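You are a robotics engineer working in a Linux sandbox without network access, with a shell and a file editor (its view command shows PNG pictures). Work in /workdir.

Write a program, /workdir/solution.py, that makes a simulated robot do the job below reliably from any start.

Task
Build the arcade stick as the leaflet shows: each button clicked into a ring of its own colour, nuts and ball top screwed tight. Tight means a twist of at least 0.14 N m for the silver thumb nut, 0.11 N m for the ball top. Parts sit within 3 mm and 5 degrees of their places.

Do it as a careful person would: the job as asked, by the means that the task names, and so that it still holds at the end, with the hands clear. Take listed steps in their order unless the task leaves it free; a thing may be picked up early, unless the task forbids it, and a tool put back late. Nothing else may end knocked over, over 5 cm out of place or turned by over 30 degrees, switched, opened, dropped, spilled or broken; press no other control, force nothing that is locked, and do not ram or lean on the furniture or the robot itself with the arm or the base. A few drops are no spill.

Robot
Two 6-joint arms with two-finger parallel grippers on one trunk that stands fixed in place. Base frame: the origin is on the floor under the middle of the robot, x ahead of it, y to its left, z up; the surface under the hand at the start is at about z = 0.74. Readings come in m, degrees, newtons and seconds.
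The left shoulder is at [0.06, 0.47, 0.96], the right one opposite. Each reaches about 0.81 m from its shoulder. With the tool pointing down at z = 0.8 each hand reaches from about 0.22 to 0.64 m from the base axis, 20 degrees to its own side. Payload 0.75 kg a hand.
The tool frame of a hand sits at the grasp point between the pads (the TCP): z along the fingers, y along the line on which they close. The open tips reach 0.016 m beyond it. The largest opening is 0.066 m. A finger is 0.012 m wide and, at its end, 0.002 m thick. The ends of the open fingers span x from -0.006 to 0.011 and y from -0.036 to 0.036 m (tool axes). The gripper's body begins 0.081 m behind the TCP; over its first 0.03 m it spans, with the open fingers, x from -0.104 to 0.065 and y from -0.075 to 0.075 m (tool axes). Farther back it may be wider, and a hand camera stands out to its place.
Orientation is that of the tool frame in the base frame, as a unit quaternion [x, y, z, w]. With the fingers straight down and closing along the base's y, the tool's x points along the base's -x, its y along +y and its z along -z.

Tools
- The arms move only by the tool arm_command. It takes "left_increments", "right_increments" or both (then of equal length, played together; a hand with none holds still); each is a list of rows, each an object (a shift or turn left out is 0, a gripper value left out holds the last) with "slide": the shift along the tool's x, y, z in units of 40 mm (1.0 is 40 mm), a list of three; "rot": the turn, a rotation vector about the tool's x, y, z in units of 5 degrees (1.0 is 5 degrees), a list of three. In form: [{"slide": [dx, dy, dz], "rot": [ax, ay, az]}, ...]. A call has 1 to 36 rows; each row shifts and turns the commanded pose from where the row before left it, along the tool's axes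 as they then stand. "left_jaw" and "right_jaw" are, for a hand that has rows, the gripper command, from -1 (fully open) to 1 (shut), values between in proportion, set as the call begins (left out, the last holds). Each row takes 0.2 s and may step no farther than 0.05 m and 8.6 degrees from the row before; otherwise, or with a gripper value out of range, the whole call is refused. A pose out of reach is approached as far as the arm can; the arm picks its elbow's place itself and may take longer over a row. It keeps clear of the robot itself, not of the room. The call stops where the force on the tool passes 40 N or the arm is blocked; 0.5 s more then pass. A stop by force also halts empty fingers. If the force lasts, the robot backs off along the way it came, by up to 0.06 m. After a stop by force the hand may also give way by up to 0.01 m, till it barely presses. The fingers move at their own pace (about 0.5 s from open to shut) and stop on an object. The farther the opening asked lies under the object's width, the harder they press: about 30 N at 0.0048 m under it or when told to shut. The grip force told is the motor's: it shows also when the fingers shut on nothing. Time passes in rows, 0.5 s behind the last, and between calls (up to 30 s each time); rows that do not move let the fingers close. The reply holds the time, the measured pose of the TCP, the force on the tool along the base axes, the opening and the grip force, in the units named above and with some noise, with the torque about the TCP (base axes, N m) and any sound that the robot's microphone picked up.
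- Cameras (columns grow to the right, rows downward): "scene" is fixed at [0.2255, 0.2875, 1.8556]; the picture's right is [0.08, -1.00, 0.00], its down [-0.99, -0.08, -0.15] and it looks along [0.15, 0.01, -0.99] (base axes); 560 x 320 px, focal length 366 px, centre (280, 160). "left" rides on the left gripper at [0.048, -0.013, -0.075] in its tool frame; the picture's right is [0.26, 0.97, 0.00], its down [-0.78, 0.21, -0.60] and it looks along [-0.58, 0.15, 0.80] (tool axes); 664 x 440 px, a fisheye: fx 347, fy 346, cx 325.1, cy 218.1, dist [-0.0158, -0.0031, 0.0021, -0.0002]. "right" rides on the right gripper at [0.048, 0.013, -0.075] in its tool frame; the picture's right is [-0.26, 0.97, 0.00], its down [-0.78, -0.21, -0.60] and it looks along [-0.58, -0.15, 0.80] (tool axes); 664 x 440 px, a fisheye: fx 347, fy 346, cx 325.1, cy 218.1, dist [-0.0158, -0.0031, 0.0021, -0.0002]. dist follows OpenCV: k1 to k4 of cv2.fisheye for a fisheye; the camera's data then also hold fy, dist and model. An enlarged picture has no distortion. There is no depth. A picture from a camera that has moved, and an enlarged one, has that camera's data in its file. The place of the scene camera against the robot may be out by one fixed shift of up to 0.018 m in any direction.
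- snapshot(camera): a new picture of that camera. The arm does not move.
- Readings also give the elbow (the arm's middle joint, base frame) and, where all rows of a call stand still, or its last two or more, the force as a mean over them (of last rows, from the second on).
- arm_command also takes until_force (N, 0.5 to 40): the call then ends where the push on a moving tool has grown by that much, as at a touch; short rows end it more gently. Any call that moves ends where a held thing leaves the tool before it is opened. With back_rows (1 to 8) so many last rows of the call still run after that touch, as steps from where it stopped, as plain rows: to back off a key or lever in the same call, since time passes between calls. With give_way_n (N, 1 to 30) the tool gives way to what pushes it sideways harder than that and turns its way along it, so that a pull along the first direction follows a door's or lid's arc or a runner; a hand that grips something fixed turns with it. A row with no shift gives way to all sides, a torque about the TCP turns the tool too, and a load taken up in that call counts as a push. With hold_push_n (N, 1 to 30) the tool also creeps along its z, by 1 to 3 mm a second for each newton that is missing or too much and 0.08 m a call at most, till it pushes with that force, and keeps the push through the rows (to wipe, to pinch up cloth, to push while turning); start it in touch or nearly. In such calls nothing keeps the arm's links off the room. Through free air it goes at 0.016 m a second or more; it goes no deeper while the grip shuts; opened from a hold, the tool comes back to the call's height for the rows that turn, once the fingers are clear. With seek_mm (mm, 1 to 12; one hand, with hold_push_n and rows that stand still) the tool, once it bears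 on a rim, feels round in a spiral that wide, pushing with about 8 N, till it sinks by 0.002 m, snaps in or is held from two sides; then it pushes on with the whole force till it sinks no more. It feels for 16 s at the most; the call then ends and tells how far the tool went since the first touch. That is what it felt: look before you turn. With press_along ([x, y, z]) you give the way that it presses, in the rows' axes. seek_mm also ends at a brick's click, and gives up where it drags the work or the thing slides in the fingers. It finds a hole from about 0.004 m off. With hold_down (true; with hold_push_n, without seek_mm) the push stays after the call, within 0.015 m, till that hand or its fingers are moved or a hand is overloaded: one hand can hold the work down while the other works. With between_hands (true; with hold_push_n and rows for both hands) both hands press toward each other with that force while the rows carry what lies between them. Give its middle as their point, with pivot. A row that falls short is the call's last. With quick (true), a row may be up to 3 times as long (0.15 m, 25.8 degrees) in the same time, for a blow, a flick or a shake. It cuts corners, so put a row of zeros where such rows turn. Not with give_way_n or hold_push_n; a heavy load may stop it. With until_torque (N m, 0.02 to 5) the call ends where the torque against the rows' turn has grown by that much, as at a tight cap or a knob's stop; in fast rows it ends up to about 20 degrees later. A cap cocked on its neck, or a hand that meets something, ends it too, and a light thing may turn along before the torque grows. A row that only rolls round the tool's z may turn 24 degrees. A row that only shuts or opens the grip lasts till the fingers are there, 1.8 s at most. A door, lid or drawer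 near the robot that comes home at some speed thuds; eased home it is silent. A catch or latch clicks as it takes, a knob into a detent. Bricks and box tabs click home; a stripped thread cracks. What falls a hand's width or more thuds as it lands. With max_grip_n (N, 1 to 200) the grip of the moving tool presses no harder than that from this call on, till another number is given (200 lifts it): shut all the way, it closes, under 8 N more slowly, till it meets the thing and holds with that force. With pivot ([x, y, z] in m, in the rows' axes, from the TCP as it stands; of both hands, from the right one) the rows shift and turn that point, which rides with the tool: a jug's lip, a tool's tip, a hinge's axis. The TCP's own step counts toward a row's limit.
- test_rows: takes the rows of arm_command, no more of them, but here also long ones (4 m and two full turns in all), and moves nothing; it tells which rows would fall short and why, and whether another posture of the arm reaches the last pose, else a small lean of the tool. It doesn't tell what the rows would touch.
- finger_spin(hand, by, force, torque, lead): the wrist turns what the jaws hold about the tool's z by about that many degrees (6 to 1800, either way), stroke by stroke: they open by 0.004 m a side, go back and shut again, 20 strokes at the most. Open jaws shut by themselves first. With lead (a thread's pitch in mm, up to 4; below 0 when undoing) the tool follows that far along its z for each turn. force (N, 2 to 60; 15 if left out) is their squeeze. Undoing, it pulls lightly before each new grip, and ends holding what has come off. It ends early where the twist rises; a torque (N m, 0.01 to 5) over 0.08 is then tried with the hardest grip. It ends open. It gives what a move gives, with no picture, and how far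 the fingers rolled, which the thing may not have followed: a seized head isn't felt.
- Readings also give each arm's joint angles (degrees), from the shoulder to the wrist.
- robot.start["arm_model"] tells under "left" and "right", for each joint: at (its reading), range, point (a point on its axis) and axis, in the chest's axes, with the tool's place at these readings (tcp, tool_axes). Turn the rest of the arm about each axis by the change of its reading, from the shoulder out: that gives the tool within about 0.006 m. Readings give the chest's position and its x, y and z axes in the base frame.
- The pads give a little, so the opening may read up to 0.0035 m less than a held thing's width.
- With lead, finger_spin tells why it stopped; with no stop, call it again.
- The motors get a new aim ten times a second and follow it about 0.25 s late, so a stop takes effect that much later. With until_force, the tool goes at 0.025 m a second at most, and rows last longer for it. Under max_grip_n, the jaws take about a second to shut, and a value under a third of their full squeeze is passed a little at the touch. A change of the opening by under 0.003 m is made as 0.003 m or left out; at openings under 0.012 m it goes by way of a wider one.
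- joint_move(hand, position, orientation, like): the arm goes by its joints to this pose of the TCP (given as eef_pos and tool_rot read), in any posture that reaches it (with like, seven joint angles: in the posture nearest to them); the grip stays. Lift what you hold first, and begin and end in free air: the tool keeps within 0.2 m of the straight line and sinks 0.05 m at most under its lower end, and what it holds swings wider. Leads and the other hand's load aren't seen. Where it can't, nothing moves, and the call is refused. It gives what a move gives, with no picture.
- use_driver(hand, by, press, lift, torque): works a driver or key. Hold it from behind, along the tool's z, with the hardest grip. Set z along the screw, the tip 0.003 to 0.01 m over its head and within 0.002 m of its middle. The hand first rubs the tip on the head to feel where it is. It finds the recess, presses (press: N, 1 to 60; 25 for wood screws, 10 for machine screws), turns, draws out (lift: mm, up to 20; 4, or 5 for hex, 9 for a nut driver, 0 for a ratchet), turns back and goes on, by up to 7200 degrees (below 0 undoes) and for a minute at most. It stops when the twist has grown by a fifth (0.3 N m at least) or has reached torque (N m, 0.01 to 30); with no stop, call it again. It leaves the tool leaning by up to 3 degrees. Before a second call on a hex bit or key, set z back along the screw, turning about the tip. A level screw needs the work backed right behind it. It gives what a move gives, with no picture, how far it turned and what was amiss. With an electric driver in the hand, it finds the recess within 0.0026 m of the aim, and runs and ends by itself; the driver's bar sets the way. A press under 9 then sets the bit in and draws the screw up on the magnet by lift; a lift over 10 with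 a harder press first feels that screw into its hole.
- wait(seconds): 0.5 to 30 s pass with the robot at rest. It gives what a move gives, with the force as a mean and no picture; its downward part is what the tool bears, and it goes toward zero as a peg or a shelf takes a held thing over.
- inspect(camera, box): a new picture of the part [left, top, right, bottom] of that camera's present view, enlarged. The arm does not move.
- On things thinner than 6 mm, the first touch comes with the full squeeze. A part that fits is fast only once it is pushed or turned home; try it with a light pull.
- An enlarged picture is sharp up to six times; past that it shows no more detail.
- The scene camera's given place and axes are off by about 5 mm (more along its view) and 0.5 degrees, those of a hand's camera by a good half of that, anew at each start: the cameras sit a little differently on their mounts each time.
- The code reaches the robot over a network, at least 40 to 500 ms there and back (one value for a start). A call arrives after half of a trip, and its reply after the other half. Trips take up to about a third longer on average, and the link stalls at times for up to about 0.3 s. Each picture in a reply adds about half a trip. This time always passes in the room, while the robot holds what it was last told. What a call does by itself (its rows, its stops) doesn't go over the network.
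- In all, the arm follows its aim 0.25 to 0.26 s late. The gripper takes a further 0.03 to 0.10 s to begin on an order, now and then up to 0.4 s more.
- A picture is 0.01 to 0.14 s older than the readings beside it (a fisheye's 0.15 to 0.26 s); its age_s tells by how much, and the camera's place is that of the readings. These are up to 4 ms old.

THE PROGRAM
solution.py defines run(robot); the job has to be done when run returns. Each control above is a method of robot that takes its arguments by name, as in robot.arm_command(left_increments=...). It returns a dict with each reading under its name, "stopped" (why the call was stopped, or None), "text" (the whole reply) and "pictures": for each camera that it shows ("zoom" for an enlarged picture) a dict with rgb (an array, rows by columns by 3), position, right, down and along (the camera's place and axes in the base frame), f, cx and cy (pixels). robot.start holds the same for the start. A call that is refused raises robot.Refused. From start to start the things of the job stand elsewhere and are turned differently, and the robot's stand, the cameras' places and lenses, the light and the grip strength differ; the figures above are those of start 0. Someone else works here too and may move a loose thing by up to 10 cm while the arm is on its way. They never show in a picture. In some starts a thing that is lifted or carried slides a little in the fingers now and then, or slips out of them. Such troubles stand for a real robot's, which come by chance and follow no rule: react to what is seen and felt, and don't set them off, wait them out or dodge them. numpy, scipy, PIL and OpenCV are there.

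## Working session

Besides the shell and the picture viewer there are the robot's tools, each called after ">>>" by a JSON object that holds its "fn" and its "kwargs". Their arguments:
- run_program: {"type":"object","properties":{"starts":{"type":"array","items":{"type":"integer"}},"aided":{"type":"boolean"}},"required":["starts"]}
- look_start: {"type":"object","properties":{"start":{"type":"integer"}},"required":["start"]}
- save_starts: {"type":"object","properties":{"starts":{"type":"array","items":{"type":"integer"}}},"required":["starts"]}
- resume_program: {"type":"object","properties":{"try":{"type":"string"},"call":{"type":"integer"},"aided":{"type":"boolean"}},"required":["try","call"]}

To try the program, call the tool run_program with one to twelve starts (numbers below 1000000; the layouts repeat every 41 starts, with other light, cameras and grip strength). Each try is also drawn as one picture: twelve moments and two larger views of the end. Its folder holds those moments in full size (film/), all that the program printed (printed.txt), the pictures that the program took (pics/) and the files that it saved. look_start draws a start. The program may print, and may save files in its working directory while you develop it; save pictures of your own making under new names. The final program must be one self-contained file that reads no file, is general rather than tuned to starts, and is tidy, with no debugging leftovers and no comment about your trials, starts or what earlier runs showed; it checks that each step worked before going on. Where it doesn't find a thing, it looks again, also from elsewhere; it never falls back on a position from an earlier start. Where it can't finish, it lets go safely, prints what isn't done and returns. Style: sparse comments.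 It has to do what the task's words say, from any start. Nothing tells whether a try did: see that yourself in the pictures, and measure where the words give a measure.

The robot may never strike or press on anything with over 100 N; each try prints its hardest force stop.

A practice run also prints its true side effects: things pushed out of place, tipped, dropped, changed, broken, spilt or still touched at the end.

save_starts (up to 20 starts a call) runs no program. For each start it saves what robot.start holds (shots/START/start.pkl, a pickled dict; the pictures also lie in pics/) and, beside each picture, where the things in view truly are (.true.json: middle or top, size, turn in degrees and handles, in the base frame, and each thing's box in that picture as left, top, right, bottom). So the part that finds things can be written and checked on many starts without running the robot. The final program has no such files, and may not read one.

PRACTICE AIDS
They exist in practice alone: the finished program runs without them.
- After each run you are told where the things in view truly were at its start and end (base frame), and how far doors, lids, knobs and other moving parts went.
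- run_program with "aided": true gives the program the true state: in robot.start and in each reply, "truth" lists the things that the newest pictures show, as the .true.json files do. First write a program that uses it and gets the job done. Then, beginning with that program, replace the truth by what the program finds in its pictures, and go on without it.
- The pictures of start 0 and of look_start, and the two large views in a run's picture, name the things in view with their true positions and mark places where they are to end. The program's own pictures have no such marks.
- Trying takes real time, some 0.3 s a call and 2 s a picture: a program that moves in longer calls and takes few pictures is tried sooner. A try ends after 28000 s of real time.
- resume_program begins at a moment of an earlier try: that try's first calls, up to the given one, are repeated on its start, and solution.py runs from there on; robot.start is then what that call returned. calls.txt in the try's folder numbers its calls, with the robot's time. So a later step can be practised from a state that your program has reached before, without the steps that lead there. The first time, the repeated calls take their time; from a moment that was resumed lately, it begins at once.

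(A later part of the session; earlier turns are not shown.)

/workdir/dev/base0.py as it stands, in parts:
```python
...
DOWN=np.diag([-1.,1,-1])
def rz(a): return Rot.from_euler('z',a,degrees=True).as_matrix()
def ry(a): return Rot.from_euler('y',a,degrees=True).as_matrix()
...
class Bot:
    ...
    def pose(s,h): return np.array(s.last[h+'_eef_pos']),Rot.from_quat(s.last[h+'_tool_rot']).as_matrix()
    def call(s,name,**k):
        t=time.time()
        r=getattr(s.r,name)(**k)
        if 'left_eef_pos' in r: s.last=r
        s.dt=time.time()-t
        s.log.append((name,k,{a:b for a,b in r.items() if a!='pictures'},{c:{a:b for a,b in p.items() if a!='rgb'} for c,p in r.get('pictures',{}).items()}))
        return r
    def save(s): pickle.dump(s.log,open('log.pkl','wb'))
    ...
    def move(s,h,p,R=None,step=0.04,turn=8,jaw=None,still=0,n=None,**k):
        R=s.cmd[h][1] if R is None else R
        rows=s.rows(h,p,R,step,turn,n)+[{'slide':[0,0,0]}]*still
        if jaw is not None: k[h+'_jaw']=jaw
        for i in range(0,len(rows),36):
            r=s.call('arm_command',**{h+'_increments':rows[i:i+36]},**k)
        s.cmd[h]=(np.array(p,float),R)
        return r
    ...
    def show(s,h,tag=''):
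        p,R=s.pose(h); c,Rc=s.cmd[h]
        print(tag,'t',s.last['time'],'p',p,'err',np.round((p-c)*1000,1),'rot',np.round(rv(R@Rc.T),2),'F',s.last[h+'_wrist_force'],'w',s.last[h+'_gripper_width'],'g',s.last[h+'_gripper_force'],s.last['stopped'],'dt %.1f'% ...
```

View /workdir/pics/v.png

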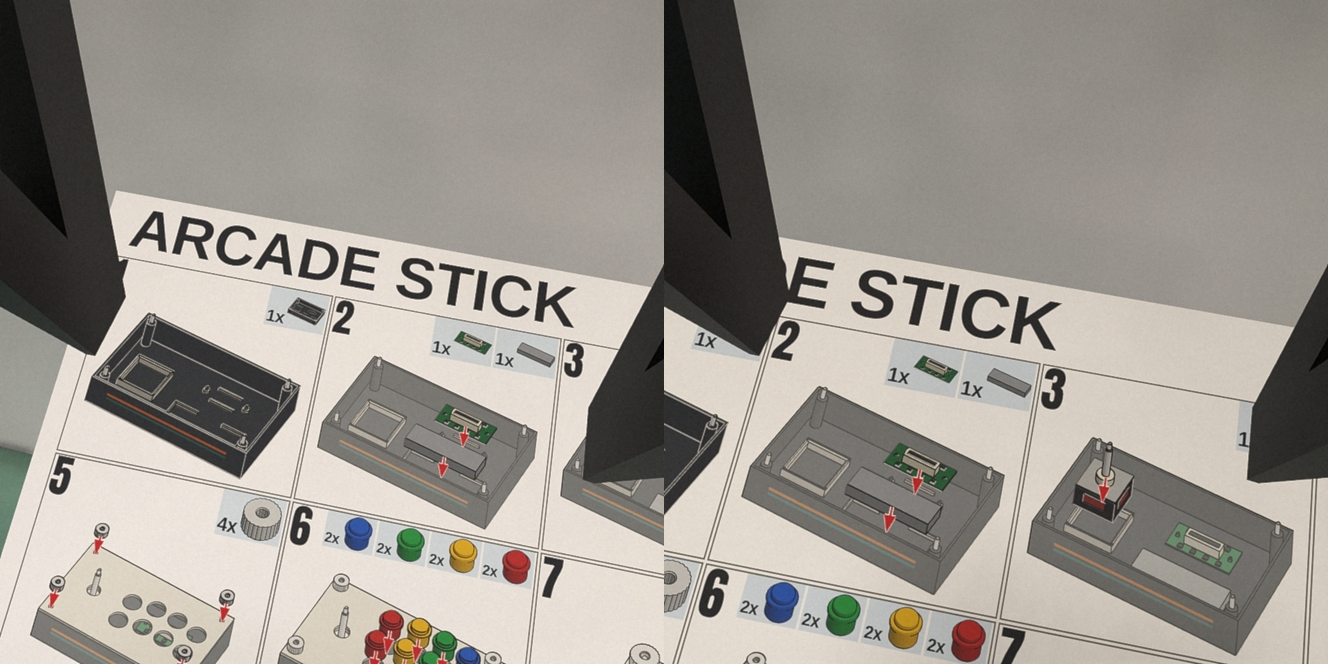

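View /workdir/runs/005_start0/pics/024_left.png

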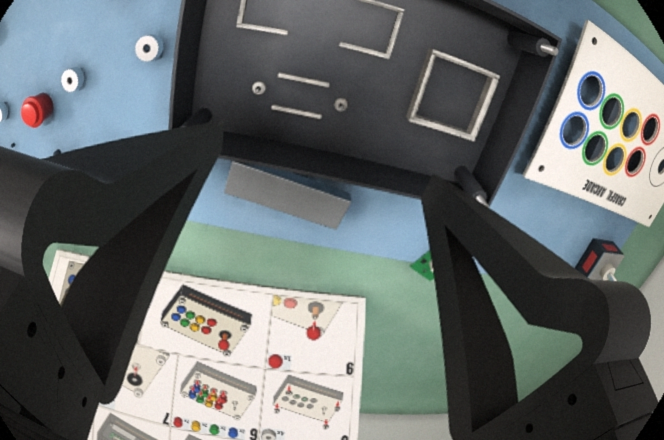

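```bash
cd /workdir; cat >> dev/base0.py <<'EOF'
def proj(c,P):
    q=(np.atleast_2d(P)-c['position'])@np.array([c['right'],c['down'],c['along']]).T
    if c.get('model')=='fisheye':
        r=np.hypot(q[:,0],q[:,1])+1e-12; t=np.arctan2(r,q[:,2]); k=c['dist']
        d=t*(1+k[0]*t**2+k[1]*t**4+k[2]*t**6+k[3]*t**8)/r
        return np.c_[c['cx']+c['f']*d*q[:,0],c['cy']+c['fy']*d*q[:,1]]
    return np.c_[c['cx']+c['f']*q[:,0]/q[:,2],c['cy']+c.get('fy',c['f'])*q[:,1]/q[:,2]]
def campose(b,h):
    st=b.r.start; c=dict(st['pictures'][h]); p0=np.array(st[h+'_eef_pos']); R0=Rot.from_quat(st[h+'_tool_rot']).as_matrix()
    p,R=b.pose(h); D=R@R0.T
    c['position']=p+D@(c['position']-p0)
    for k in('right','down','along'): c[k]=D@c[k]
    return c
def zoom(b,h,P,size):
    c=campose(b,h); u=proj(c,P)[0]; r=size/2/np.linalg.norm(np.array(P)-c['position'])*347
    box=[int(max(0,u[0]-r)),int(max(0,u[1]-r)),int(min(664,u[0]+r)),int(min(440,u[1]+r))]
    r=b.call('inspect',camera=h,box=box); print(len(b.log),box,r['text'][:60],{k:(v if k!='rgb' else v.shape) for k,v in r['pictures']['zoom'].items()})
    return r
def view(b,h,P,dist,yaw,pitch=0,off=(0,0,0)):
    R=rz(yaw)@ry(-pitch)@DOWN
    s=1 if h=='right' else -1
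    cam=np.array([0.048,0.013*s,-0.075]); a=np.array([-0.40,-0.11*s,0.91]); a/=np.linalg.norm(a)
    p=np.array(P)-R@(cam+a*dist)+off
    print('view',p)
    cur=b.cmd[h][0]
    if np.linalg.norm(cur[:2]-p[:2])>0.03 :
        z=max(cur[2],p[2],0.9)
        b.move(h,[cur[0],cur[1],z]); b.move(h,[p[0],p[1],z],R)
    b.move(h,p,R,still=2); b.show(h)
EOF
cat dev/base0.py > solution.py; cat >> solution.py <<'EOF'
def run(robot):
    b=Bot(robot); h='left'
    for P,d,yaw,pit,size in [([0.42,0.33,0.76],0.26,0,-20,0.3),([0.42,0.33,0.76],0.24,60,0,0.3),([0.42,0.33,0.76],0.24,-70,0,0.3),([0.42,0.33,0.76],0.24,-130,10,0.3),([0.42,0.33,0.76],0.24,0,25,0.3),
        ([0.602,0.475,0.755],0.16,0,-10,0.11),([0.602,0.475,0.755],0.16,60,25,0.11),([0.602,0.475,0.755],0.2,-20,35,0.11),
        ([0.562,0.71,0.794],0.18,0,0,0.14),([0.562,0.71,0.794],0.2,30,40,0.14),
        ([0.405,0.628,0.774],0.26,0,-20,0.3),([0.405,0.628,0.774],0.24,80,20,0.3),([0.405,0.628,0.774],0.22,0,35,0.3),
        ([0.332,0.071,0.763],0.16,-60,35,0.06),([0.452,0.157,0.755],0.16,-40,30,0.05),([0.57,0.128,0.76],0.17,-35,35,0.07)]:
        view(b,h,P,d,yaw,pit); b.call('snapshot',camera=h); zoom(b,h,P,size)
    b.move(h,b.cmd[h][0]+[0,0,0.1]); b.move(h,[0.35,0.5,1.0],DOWN)
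    h='right'
    for P,d,yaw,pit,size in [([0.319,0.005,0.762],0.16,60,30,0.06),([0.319,0.005,0.762],0.14,0,-20,0.06),([0.58,-0.09,0.762],0.18,30,35,0.08),([0.309,-0.088,0.755],0.13,0,-20,0.05)]:
        view(b,h,P,d,yaw,pit); b.call('snapshot',camera=h); zoom(b,h,P,size)
    b.save()
EOF
```

```text
(no output)
```

>>> {"fn": "run_program", "kwargs": {"starts": [0]}}

```text
start 0: the program ran to its end; ended at 100 s after 100 calls; force stops 0; side effects: none; picture: runs/006_start0/film.png
truly, at the start (base frame, m): steel weight middle [0.564, 0.295, 0.756], turned 81.0 degrees; encoder board middle [0.602, 0.475, 0.755], turned 154.0 degrees; lever unit middle [0.562, 0.71, 0.794], turned -85.0 degrees; button panel middle [0.405, 0.628, 0.772], turned -90.0 degrees; dust washer middle [0.57, 0.128, 0.761], turned 90.0 degrees; shaft sleeve middle [0.319, 0.005, 0.762], turned 149.0 degrees; silver thumb nut middle [0.452, 0.157, 0.755], turned -133.0 degrees; silver thumb nut middle [0.485, 0.073, 0.755], turned 90.0 degrees; silver thumb nut middle [0.526, -0.052, 0.755], turned 16.0 degrees; silver thumb nut middle [0.309, -0.088, 0.755], turned 110.0 degrees; red arcade button middle [0.332, 0.071, 0.763], turned 156.0 degrees; red arcade button middle [0.517, 0.024, 0.763], turned -63.0 degrees; yellow arcade button middle [0.318, 0.143, 0.763], turned -155.0 degrees; yellow arcade button middle [0.434, -0.078, 0.763], turned 44.0 degrees; green arcade button middle [0.522, -0.101, 0.763], turned -94.0 degrees; green arcade button middle [0.298, 0.25, 0.763], turned -123.0 degrees
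truly, at the end (base frame, m): steel weight middle [0.564, 0.295, 0.756], turned 81.0 degrees; encoder board middle [0.602, 0.475, 0.755], turned 154.0 degrees; lever unit middle [0.535, 0.617, 0.794], turned -86.0 degrees; button panel middle [0.405, 0.628, 0.772], turned -90.0 degrees; dust washer middle [0.57, 0.128, 0.761], turned 90.0 degrees; shaft sleeve middle [0.319, 0.005, 0.762], turned 149.0 degrees; silver thumb nut middle [0.452, 0.157, 0.755], turned -133.0 degrees; silver thumb nut middle [0.485, 0.073, 0.755], turned 90.0 degrees; silver thumb nut middle [0.526, -0.052, 0.755], turned 16.0 degrees; silver thumb nut middle [0.309, -0.088, 0.755], turned 110.0 degrees; red arcade button middle [0.332, 0.071, 0.763], turned 156.0 degrees; red arcade button middle [0.517, 0.024, 0.763], turned -63.0 degrees; yellow arcade button middle [0.318, 0.143, 0.763], turned -155.0 degrees; yellow arcade button middle [0.434, -0.078, 0.763], turned 44.0 degrees; green arcade button middle [0.522, -0.101, 0.763], turned -94.0 degrees; green arcade button middle [0.298, 0.25, 0.763], turned -123.0 degrees
021]), 'f': 1895.7, 'cx': 314.5, 'cy': 857.0, 'age_s': 0.212, 'rgb': (664, 664, 3)}
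view [0.5159 0.1589 0.8138]
 t 76.0 p [0.5204 0.1556 0.8211] err [ 4.5 -3.3  7.3] rot [-0.13 -0.23 -0.04] F [1.5, -0.6, 0.8] w 0.0661 g 0.0 None dt 1.2 []
78 [262, 56, 405, 199] 4.13 times; it has an f, cx and cy of its own {'position': array([0.4456, 0.1915, 0.8543]), 'right': array([ 0.385 ,  0.9108, -0.1492]), 'down': array([0.3555, 0.0029, 0.9346]), 'along': array([ 0.8517, -0.413 , -0.3227]), 'f': 1431.8, 'cx': 292.2, 'cy': 743.2, 'age_s': 0.219, 'rgb': (664, 664, 3)}
view [ 0.2904 -0.0353  0.8151]
 t 84.7 p [ 0.292  -0.034   0.8202] err [1.6 1.3 5.1] rot [ 0.46 -0.5  -0.33] F [0.0, 0.3, 0.9] w 0.0661 g 0.0 None dt 1.2 []
85 [259, 68, 389, 198] 4.63 times; it has an f, cx and cy of its own {'position': array([ 0.2407, -0.096 ,  0.8593]), 'right': array([-0.724 ,  0.6778,  0.1279]), 'down': array([0.3591, 0.2121, 0.9088]), 'along': array([ 0.5889,  0.7039, -0.397 ]), 'f': 1606.7, 'cx': 337.2, 'cy': 757.2, 'age_s': 0.235, 'rgb': (664, 664, 3)}
view [0.3294 0.0074 0.814 ]
 t 90.2 p [0.3289 0.0079 0.8196] err [-0.5  0.5  5.6] rot [ 0.49 -0.55  0.15] F [-0.9, 0.9, 1.0] w 0.0661 g 0.1 None dt 1.1 []
90 [251, 74, 395, 217] 4.26 times; it has an f, cx and cy of its own {'position': array([0.3081, 0.0202, 0.9056]), 'right': array([ 0.2397,  0.9676, -0.0794]), 'down': array([ 0.9312, -0.206 ,  0.3007]), 'along': array([ 0.2746, -0.146 , -0.9504]), 'f': 1477.3, 'cx': 341.7, 'cy': 667.8, 'age_s': 0.238, 'rgb': (664, 664, 3)}
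view [ 0.5155 -0.1194  0.821 ]
 t 95.0 p [ 0.5162 -0.1186  0.8269] err [0.7 0.8 5.9] rot [ 0.4  -0.19 -0.24] F [-0.4, 1.1, 1.3] w 0.0661 g 0.1 None dt 0.9 []
95 [245, 58, 398, 211] 3.90 times; it has an f, cx and cy of its own {'position': array([ 0.4383, -0.1481,  0.8596]), 'right': array([-0.2979,  0.9425,  0.1512]), 'down': array([ 0.3545, -0.0378,  0.9343]), 'along': array([ 0.8864,  0.332 , -0.3229]), 'f': 1352.3, 'cx': 347.8, 'cy': 691.7, 'age_s': 0.243, 'rgb': (664, 664, 3)}
view [ 0.3201 -0.0867  0.797 ]
 t 99.8 p [ 0.3216 -0.0842  0.8016] err [1.5 2.5 4.6] rot [ 0.49 -0.55  0.15] F [0.5, 0.4, 1.1] w 0.0661 g 0.0 None dt 1.1 []
100 [252, 77, 381, 207] 4.68 times; it has an f, cx and cy of its own {'position': array([ 0.3012, -0.0723,  0.8877]), 'right': array([ 0.2401,  0.9675, -0.0788]), 'down': array([ 0.9309, -0.2064,  0.3012]), 'along': array([ 0.2752, -0.1457, -0.9503]), 'f': 1624.3, 'cx': 376.5, 'cy': 716.1, 'age_s': 0.224, 'rgb': (664, 664, 3)}
```

```bash
cd /workdir; ls runs/006_start0/pics/*zoom.png | xargs -n1 basename | tr '\n' ' '; cat > dev/mont.py <<'EOF'
import sys,numpy as np
from PIL import Image, ImageDraw
def mont(files,out,cols=3,size=None,rot=0,gamma=1.0):
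    ims=[]
    for f in files:
        im=Image.open(f).convert('RGB') if isinstance(f,str) else Image.fromarray(f)
        if rot: im=im.rotate(rot)
        if gamma!=1: im=Image.fromarray((255*(np.array(im)/255.)**gamma).astype('uint8'))
        if size:
            k=size/max(im.size); im=im.resize((int(im.size[0]*k),int(im.size[1]*k)),Image.LANCZOS)
        if isinstance(f,str): ImageDraw.Draw(im).text((3,3),f.split('/')[-1][:-4],fill=(255,255,0))
        ims.append(im)
    w=max(i.size[0] for i in ims); h=max(i.size[1] for i in ims)
    M=Image.new('RGB',(w*min(cols,len(ims)),h*((len(ims)+cols-1)//cols)))
    for k,i in enumerate(ims): M.paste(i,(k%cols*w,k//cols*h))
    M.save(out)
if __name__=='__main__':
    import argparse
    a=argparse.ArgumentParser(); a.add_argument('f',nargs='+'); a.add_argument('-o',default='/workdir/pics/v.png'); a.add_argument('-c',type=int,default=3); a.add_argument('-s',type=int); a.add_argument('-r',type=int,default=0); a.add_argument('-g',type=float,default=1)
    a=a.parse_args(); mont(a.f,a.o,a.c,a.s,a.r,a.g)
EOF
Z=($(ls runs/006_start0/pics/*zoom.png)); python3 dev/mont.py ${Z[@]:0:5} ${Z[10]} -r 180 -o pics/v1.png -g 0.7 -s 600; python3 dev/mont.py ${Z[@]:5:3} ${Z[@]:11:3} -r 180 -o pics/v2.png -s 500;  python3 dev/mont.py ${Z[@]:14:6} -r 180 -o pics/v3.png -s 500
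```

```text
003_zoom.png 009_zoom.png 015_zoom.png 020_zoom.png 027_zoom.png 032_zoom.png 038_zoom.png 044_zoom.png 050_zoom.png 056_zoom.png 062_zoom.png 068_zoom.png 074_zoom.png 080_zoom.png 085_zoom.png 091_zoom.png 099_zoom.png 105_zoom.png 111_zoom.png 117_zoom.png 
```

View /workdir/pics/v1.png

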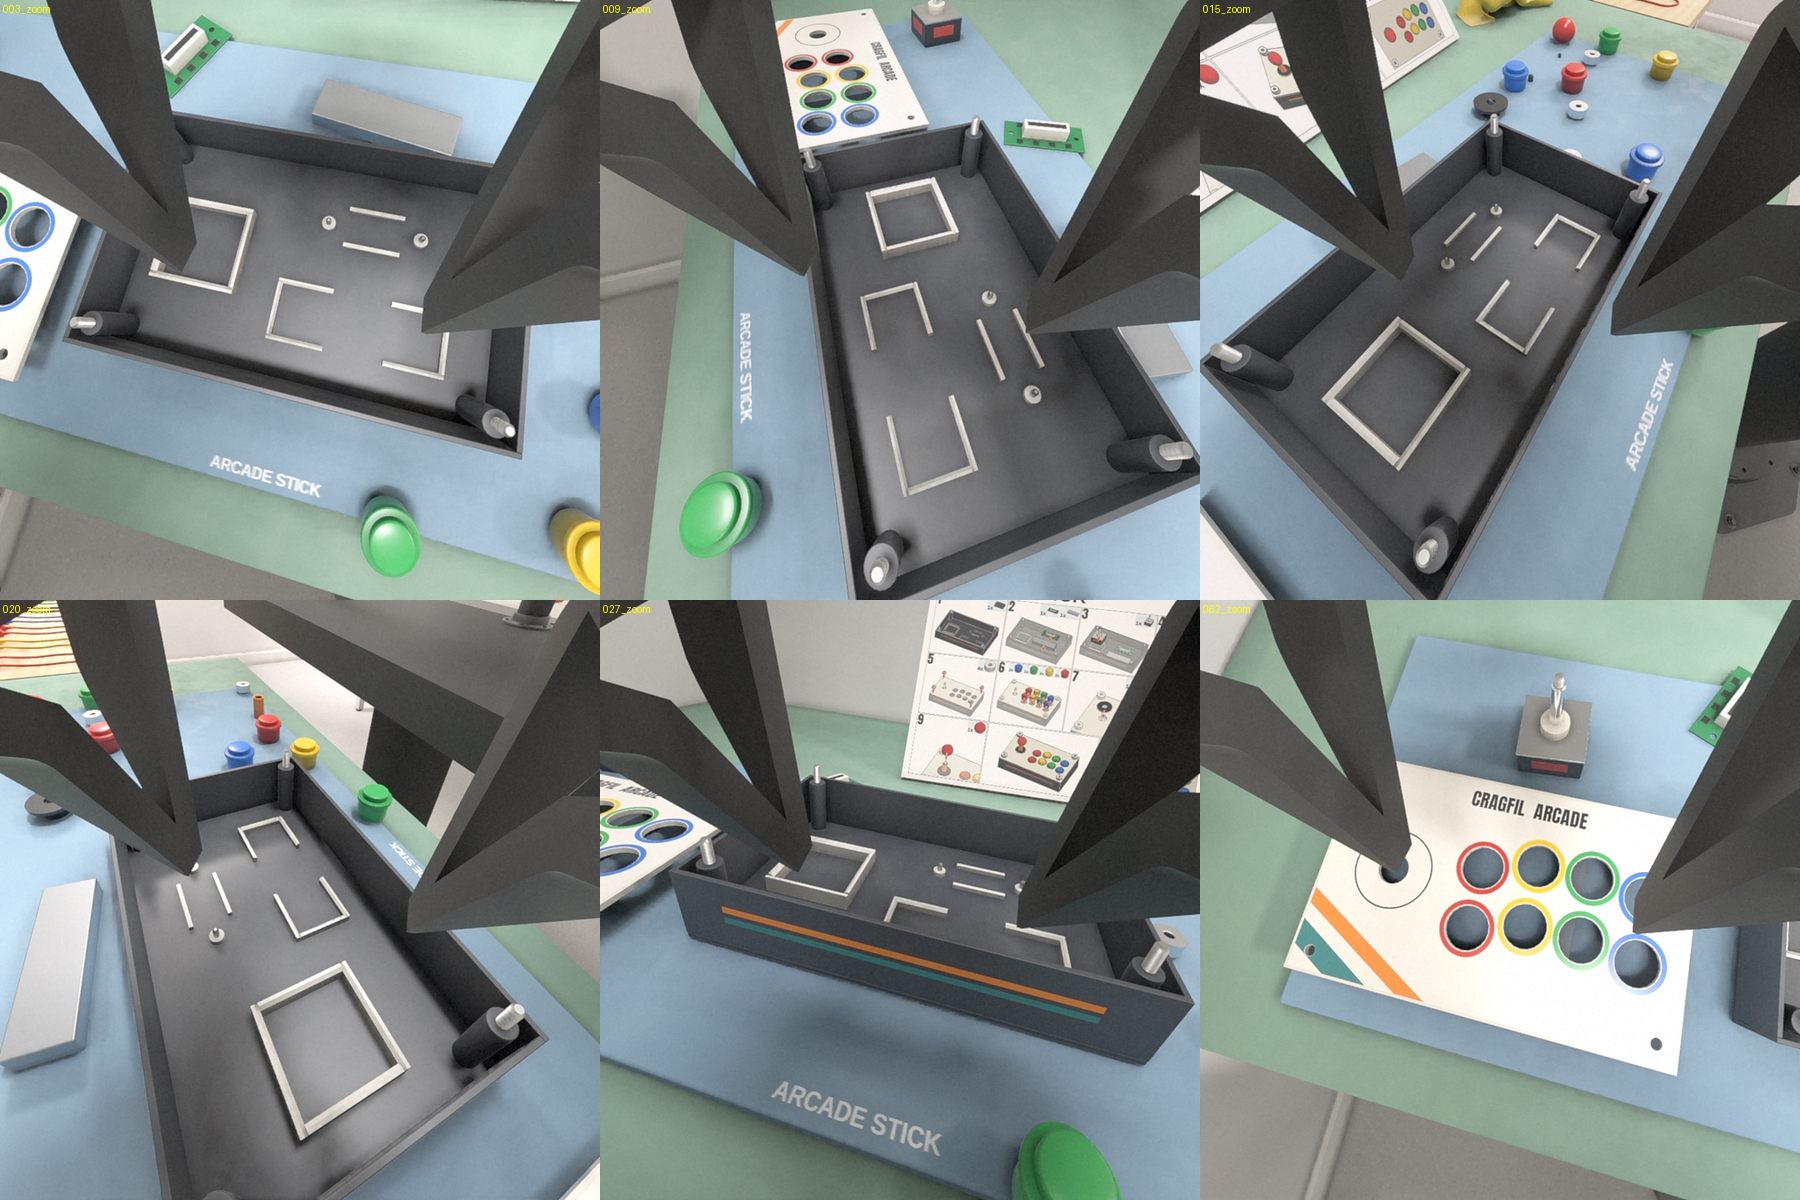

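View /workdir/pics/v2.png

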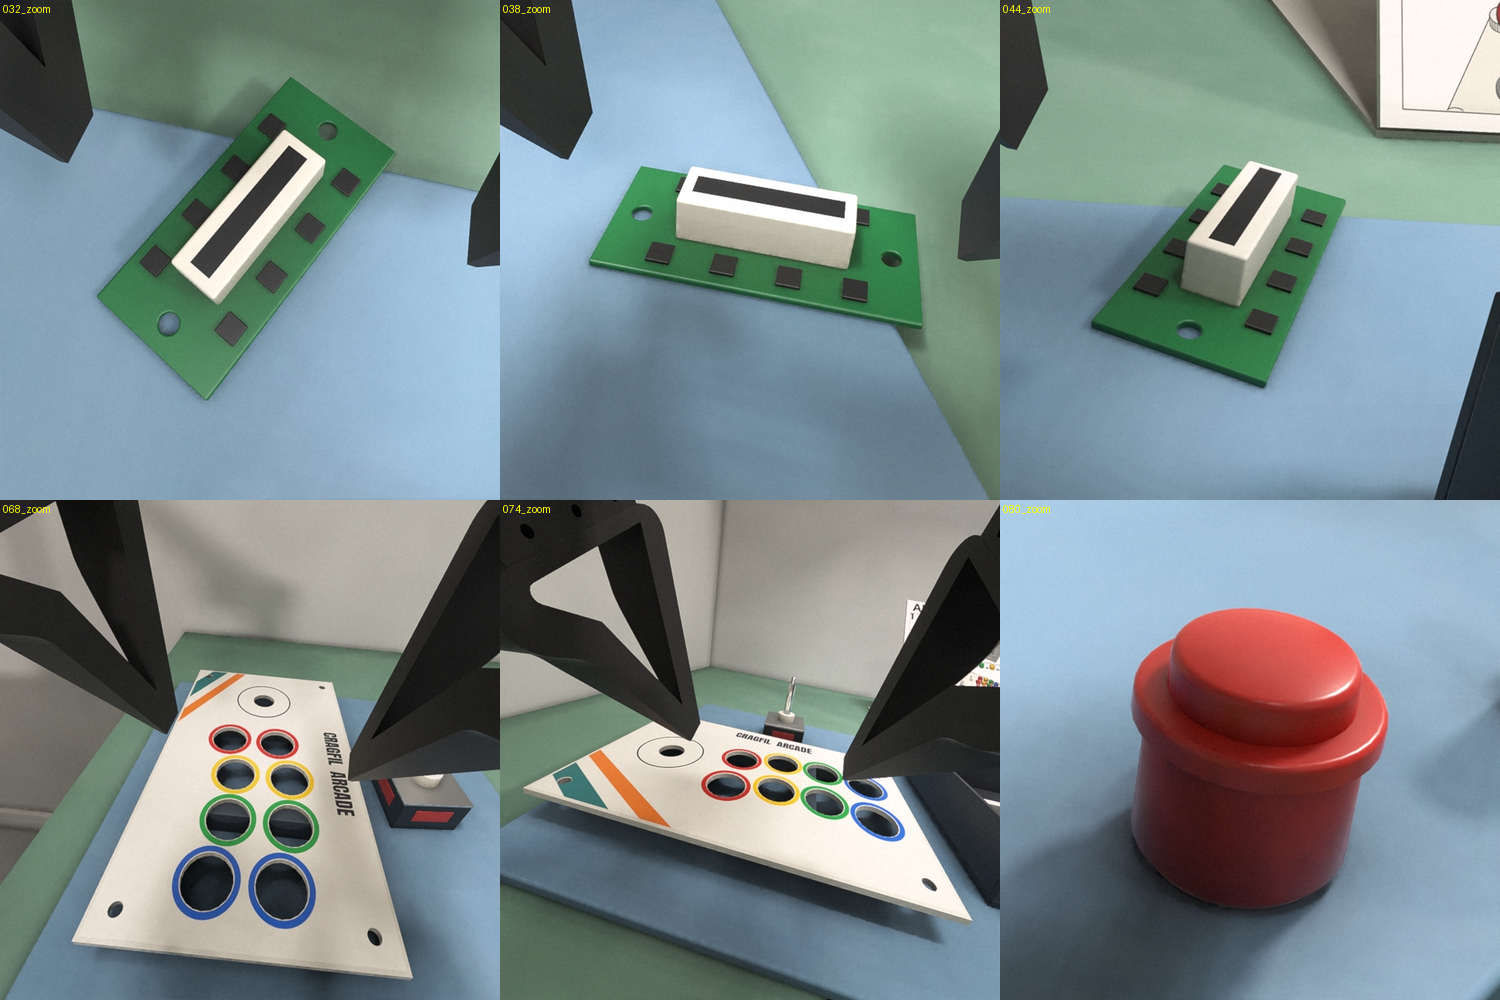

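View /workdir/pics/v3.png

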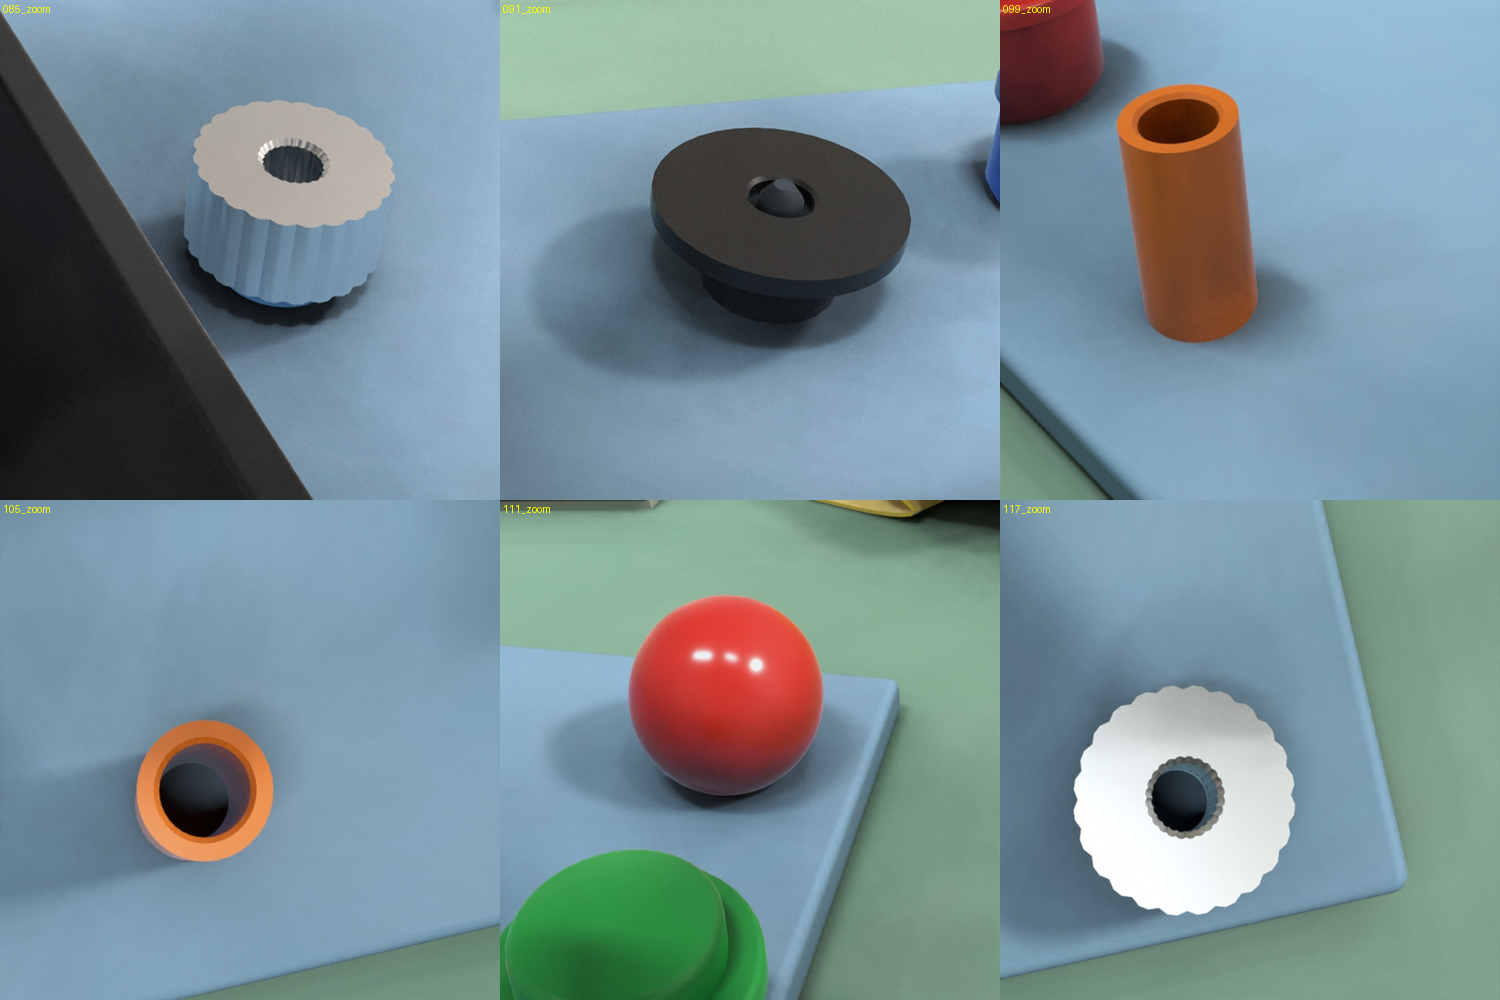

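```bash
cd /workdir; cat > dev/util.py <<'EOF'
import json,numpy as np,cv2,pickle,glob
from PIL import Image
np.set_printoptions(precision=4, suppress=True, linewidth=170)
def load(f):
    f=f[:-4] if f.endswith('.png') else f
    c=json.load(open(f+'.json'))
    for k in('position','right','down','along','dist'):
        if k in c: c[k]=np.array(c[k])
    c['rgb']=np.array(Image.open(f+'.png').convert('RGB')); return c
def back(c,uv,z):
    uv=np.atleast_2d(uv).astype(float)
    d=c['along']+np.outer((uv[:,0]-c['cx'])/c['f'],c['right'])+np.outer((uv[:,1]-c['cy'])/c['f'],c['down'])
    return c['position']+d*((z-c['position'][2])/d[:,2])[:,None]
EOF
python3 -c "
import sys; sys.path.insert(0,'dev')
from util import *
c=load('runs/004_start0/pics/005_zoom')
print('panel corners',back(c,[[139,127],[369,143],[354,285],[121,268]],0.774))
print('holes',back(c,[[150.5,140],[355,155.5],[342,271.5],[134.5,256],[176,200],[232,190],[268,184],[301,187],[334,195],[228,229],[263.5,222],[297,225],[330,232]],0.774))
c=load('runs/004_start0/pics/006_zoom')
print('panel',back(c,[[129,143],[115,285]],0.774))
print('case',back(c,[[164,111],[399,127],[388,270],[151,253]],0.795))
print('studs',back(c,[[174,121],[386,136],[377,255],[161,239]],0.81))
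print('sq',back(c,[[182,164],[235,167],[232,219],[178,215]],0.76))
print('br',back(c,[[293,210],[258,208],[256,242],[290,244],[328,213],[362,215],[360,249],[326,247]],0.757))
print('pins',back(c,[[284.5,168.5],[342.5,173],[297,158],[332,160],[295,181.5],[330,184]],0.757))
from scipy.spatial.transform import Rotation as Rot
for s in range(6):
    st=pickle.load(open(f'shots/{s}/start.pkl','rb'))
    for h in ('left','right'):
        R=Rot.from_quat(st[h+'_tool_rot']).as_matrix(); c=st['pictures'][h]
        print(s,h,R.T@(c['position']-st[h+'_eef_pos']),R.T@c['right'],R.T@c['along'],c['f'],c['fy'],c['cx'],c['cy'],c['dist'],c['rgb'].shape, st[h+'_gripper_width'])
"; python3 dev/mont.py runs/006_start0/pics/002_left.png runs/006_start0/pics/055_left.png runs/006_start0/pics/056_zoom.png runs/006_start0/pics/074_zoom.png -c 2
```

```text
panel corners [[0.4815 0.7597 0.774 ]
 [0.4843 0.4963 0.774 ]
 [0.3216 0.4956 0.774 ]
 [0.3192 0.7567 0.774 ]]
holes [[0.4674 0.7445 0.774 ]
 [0.4685 0.5106 0.774 ]
 [0.3355 0.5105 0.774 ]
 [0.3338 0.7437 0.774 ]
 [0.4008 0.7061 0.774 ]
 [0.4174 0.6446 0.774 ]
 [0.4276 0.605  0.774 ]
 [0.4272 0.5674 0.774 ]
 [0.4211 0.5292 0.774 ]
 [0.3728 0.6434 0.774 ]
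 [0.3839 0.6047 0.774 ]
 [0.3836 0.5668 0.774 ]
 [0.3787 0.5289 0.774 ]]
panel [[0.4843 0.4963 0.774 ]
 [0.3216 0.4944 0.774 ]]
case [[0.5191 0.4571 0.795 ]
 [0.5223 0.1932 0.795 ]
 [0.3606 0.1946 0.795 ]
 [0.3581 0.4549 0.795 ]]
studs [[0.5046 0.4425 0.81  ]
 [0.5067 0.2082 0.81  ]
 [0.374  0.2089 0.81  ]
 [0.3723 0.4434 0.81  ]]
sq [[0.468  0.4357 0.76  ]
 [0.4695 0.3747 0.76  ]
 [0.4089 0.3726 0.76  ]
 [0.4084 0.4343 0.76  ]]
br [[0.4255 0.3042 0.757 ]
 [0.4245 0.3443 0.757 ]
 [0.3852 0.3432 0.757 ]
 [0.386  0.3044 0.757 ]
 [0.4253 0.2641 0.757 ]
 [0.4262 0.2252 0.757 ]
 [0.3868 0.2246 0.757 ]
 [0.386  0.2633 0.757 ]]
pins [[0.4731 0.318  0.757 ]
 [0.4732 0.251  0.757 ]
 [0.4866 0.3046 0.757 ]
 [0.4875 0.2642 0.757 ]
 [0.4588 0.3047 0.757 ]
 [0.4592 0.2644 0.757 ]]
0 left [ 0.0483 -0.0141 -0.0746] [0.2566 0.9665 0.0012] [-0.5758  0.1518  0.8034] 347.0 346.0 325.1 218.1 [-0.0158 -0.0031  0.0021 -0.0002] (440, 664, 3) 0.0661
0 right [ 0.0484  0.0131 -0.0741] [-0.2569  0.9664  0.0019] [-0.5761 -0.1548  0.8025] 347.0 346.0 325.1 218.1 [-0.0158 -0.0031  0.0021 -0.0002] (440, 664, 3) 0.0661
1 left [ 0.0481 -0.0142 -0.0747] [0.2551 0.9669 0.0003] [-0.5766  0.1519  0.8029] 347.0 346.0 325.1 218.1 [-0.0158 -0.0031  0.0021 -0.0002] (440, 664, 3) 0.066
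1 right [ 0.0482  0.0129 -0.0744] [-0.2573  0.9663  0.0005] [-0.5749 -0.1535  0.8036] 347.0 346.0 325.1 218.1 [-0.0158 -0.0031  0.0021 -0.0002] (440, 664, 3) 0.066
2 left [ 0.0463 -0.0117 -0.075 ] [ 0.2547  0.9671 -0.0001] [-0.5777  0.1523  0.8018] 347.0 346.0 325.1 218.1 [-0.0158 -0.0031  0.0021 -0.0002] (440, 664, 3) 0.0659
2 right [ 0.0484  0.0126 -0.0742] [-0.2569  0.9664 -0.0006] [-0.5761 -0.1527  0.8029] 347.0 346.0 325.1 218.1 [-0.0158 -0.0031  0.0021 -0.0002] (440, 664, 3) 0.0659
3 left [ 0.0496 -0.0114 -0.0748] [ 0.2581  0.9661 -0.001 ] [-0.5754  0.1545  0.8032] 347.0 346.0 325.1 218.1 [-0.0158 -0.0031  0.0021 -0.0002] (440, 664, 3) 0.0661
3 right [ 0.0478  0.0129 -0.074 ] [-0.2548  0.9671 -0.0004] [-0.5759 -0.1514  0.8034] 347.0 346.0 325.1 218.1 [-0.0158 -0.0031  0.0021 -0.0002] (440, 664, 3) 0.0661
4 left [ 0.0491 -0.0147 -0.0749] [ 0.2574  0.9663 -0.0006] [-0.5755  0.1537  0.8032] 347.0 346.0 325.1 218.1 [-0.0158 -0.0031  0.0021 -0.0002] (440, 664, 3) 0.0661
4 right [ 0.0483  0.0132 -0.0739] [-0.255   0.967   0.0019] [-0.5757 -0.1534  0.8032] 347.0 346.0 325.1 218.1 [-0.0158 -0.0031  0.0021 -0.0002] (440, 664, 3) 0.0661
5 left [ 0.0487 -0.0146 -0.0749] [0.2556 0.9668 0.0002] [-0.5763  0.1521  0.8029] 347.0 346.0 325.1 218.1 [-0.0158 -0.0031  0.0021 -0.0002] (440, 664, 3) 0.0661
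5 right [ 0.0484  0.0131 -0.074 ] [-0.2557  0.9667  0.0001] [-0.5764 -0.1526  0.8027] 347.0 346.0 325.1 218.1 [-0.0158 -0.0031  0.0021 -0.0002] (440, 664, 3) 0.0661
```

```bash
cd /workdir; cat dev/base0.py > solution.py; cat >> solution.py <<'EOF'
def run(robot):
    t0=time.time(); print('began',t0)
    b=Bot(robot); h='left'
    b.move('right',[0.3,-0.35,1.0],DOWN)
    sc=robot.start['pictures']['scene']
    if sc['position'][1]>0.2:
        P=np.array([0.60,0.62,0.98]); ray=P-[0.08,0,0]-sc['position']; ray/=np.linalg.norm(ray)
        z=np.array([1,0.2,0.]); z-=ray*(z@ray); z/=np.linalg.norm(z)
        for R in (np.c_[ray,np.cross(z,ray),z], np.c_[np.cross(ray,z),ray,z]):
            b.move(h,P,R,still=2); b.show(h)
            u=proj(sc,P-0.07*z)[0]
            b.call('inspect',camera='scene',box=[int(u[0]-70),int(u[1]-55),int(u[0]+70),int(u[1]+55)])
        b.move(h,P,np.c_[ray,np.cross(z,ray),z],still=2,jaw=1); b.call('inspect',camera='scene',box=[int(u[0]-70),int(u[1]-55),int(u[0]+70),int(u[1]+55)])
    b.move(h,[0.55,0.6,0.93],DOWN,jaw=-1)
    for j in (-1,-0.5,0,0.5,1):
        b.move(h,[0.55,0.6,0.93],DOWN,jaw=j,still=3); b.show(h); b.call('snapshot',camera=h); b.call('inspect',camera=h,box=[195,90,455,350])
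    b.move('right',[0.5,-0.2,0.93],DOWN)
    for j in (-1,0,1):
        b.move('right',[0.5,-0.2,0.93],DOWN,jaw=j,still=3); b.show(h); b.call('snapshot',camera='right'); b.call('inspect',camera='right',box=[195,90,455,350])
    b.move('right',[0.3,-0.35,1.0],DOWN)
    rng=np.random.default_rng(0)
    for P,yaw in (([0.42,0.4,0.88],0),([0.48,0.1,0.88],-40)):
        P=np.array(P); b.move(h,P,rz(yaw)@DOWN)
        for i in range(25):
            m=rng.choice([0.004,0.01,0.025])
            b.move(h,P+rng.uniform(-1,1,3)*m,Rot.from_rotvec(rng.uniform(-1,1,3)*m*3).as_matrix()@rz(yaw)@DOWN,still=int(rng.choice([0,0,2])))
    b.save(); print('ended',time.time(),time.time()-t0,b.last['time'])
EOF
```

```text
(no output)
```

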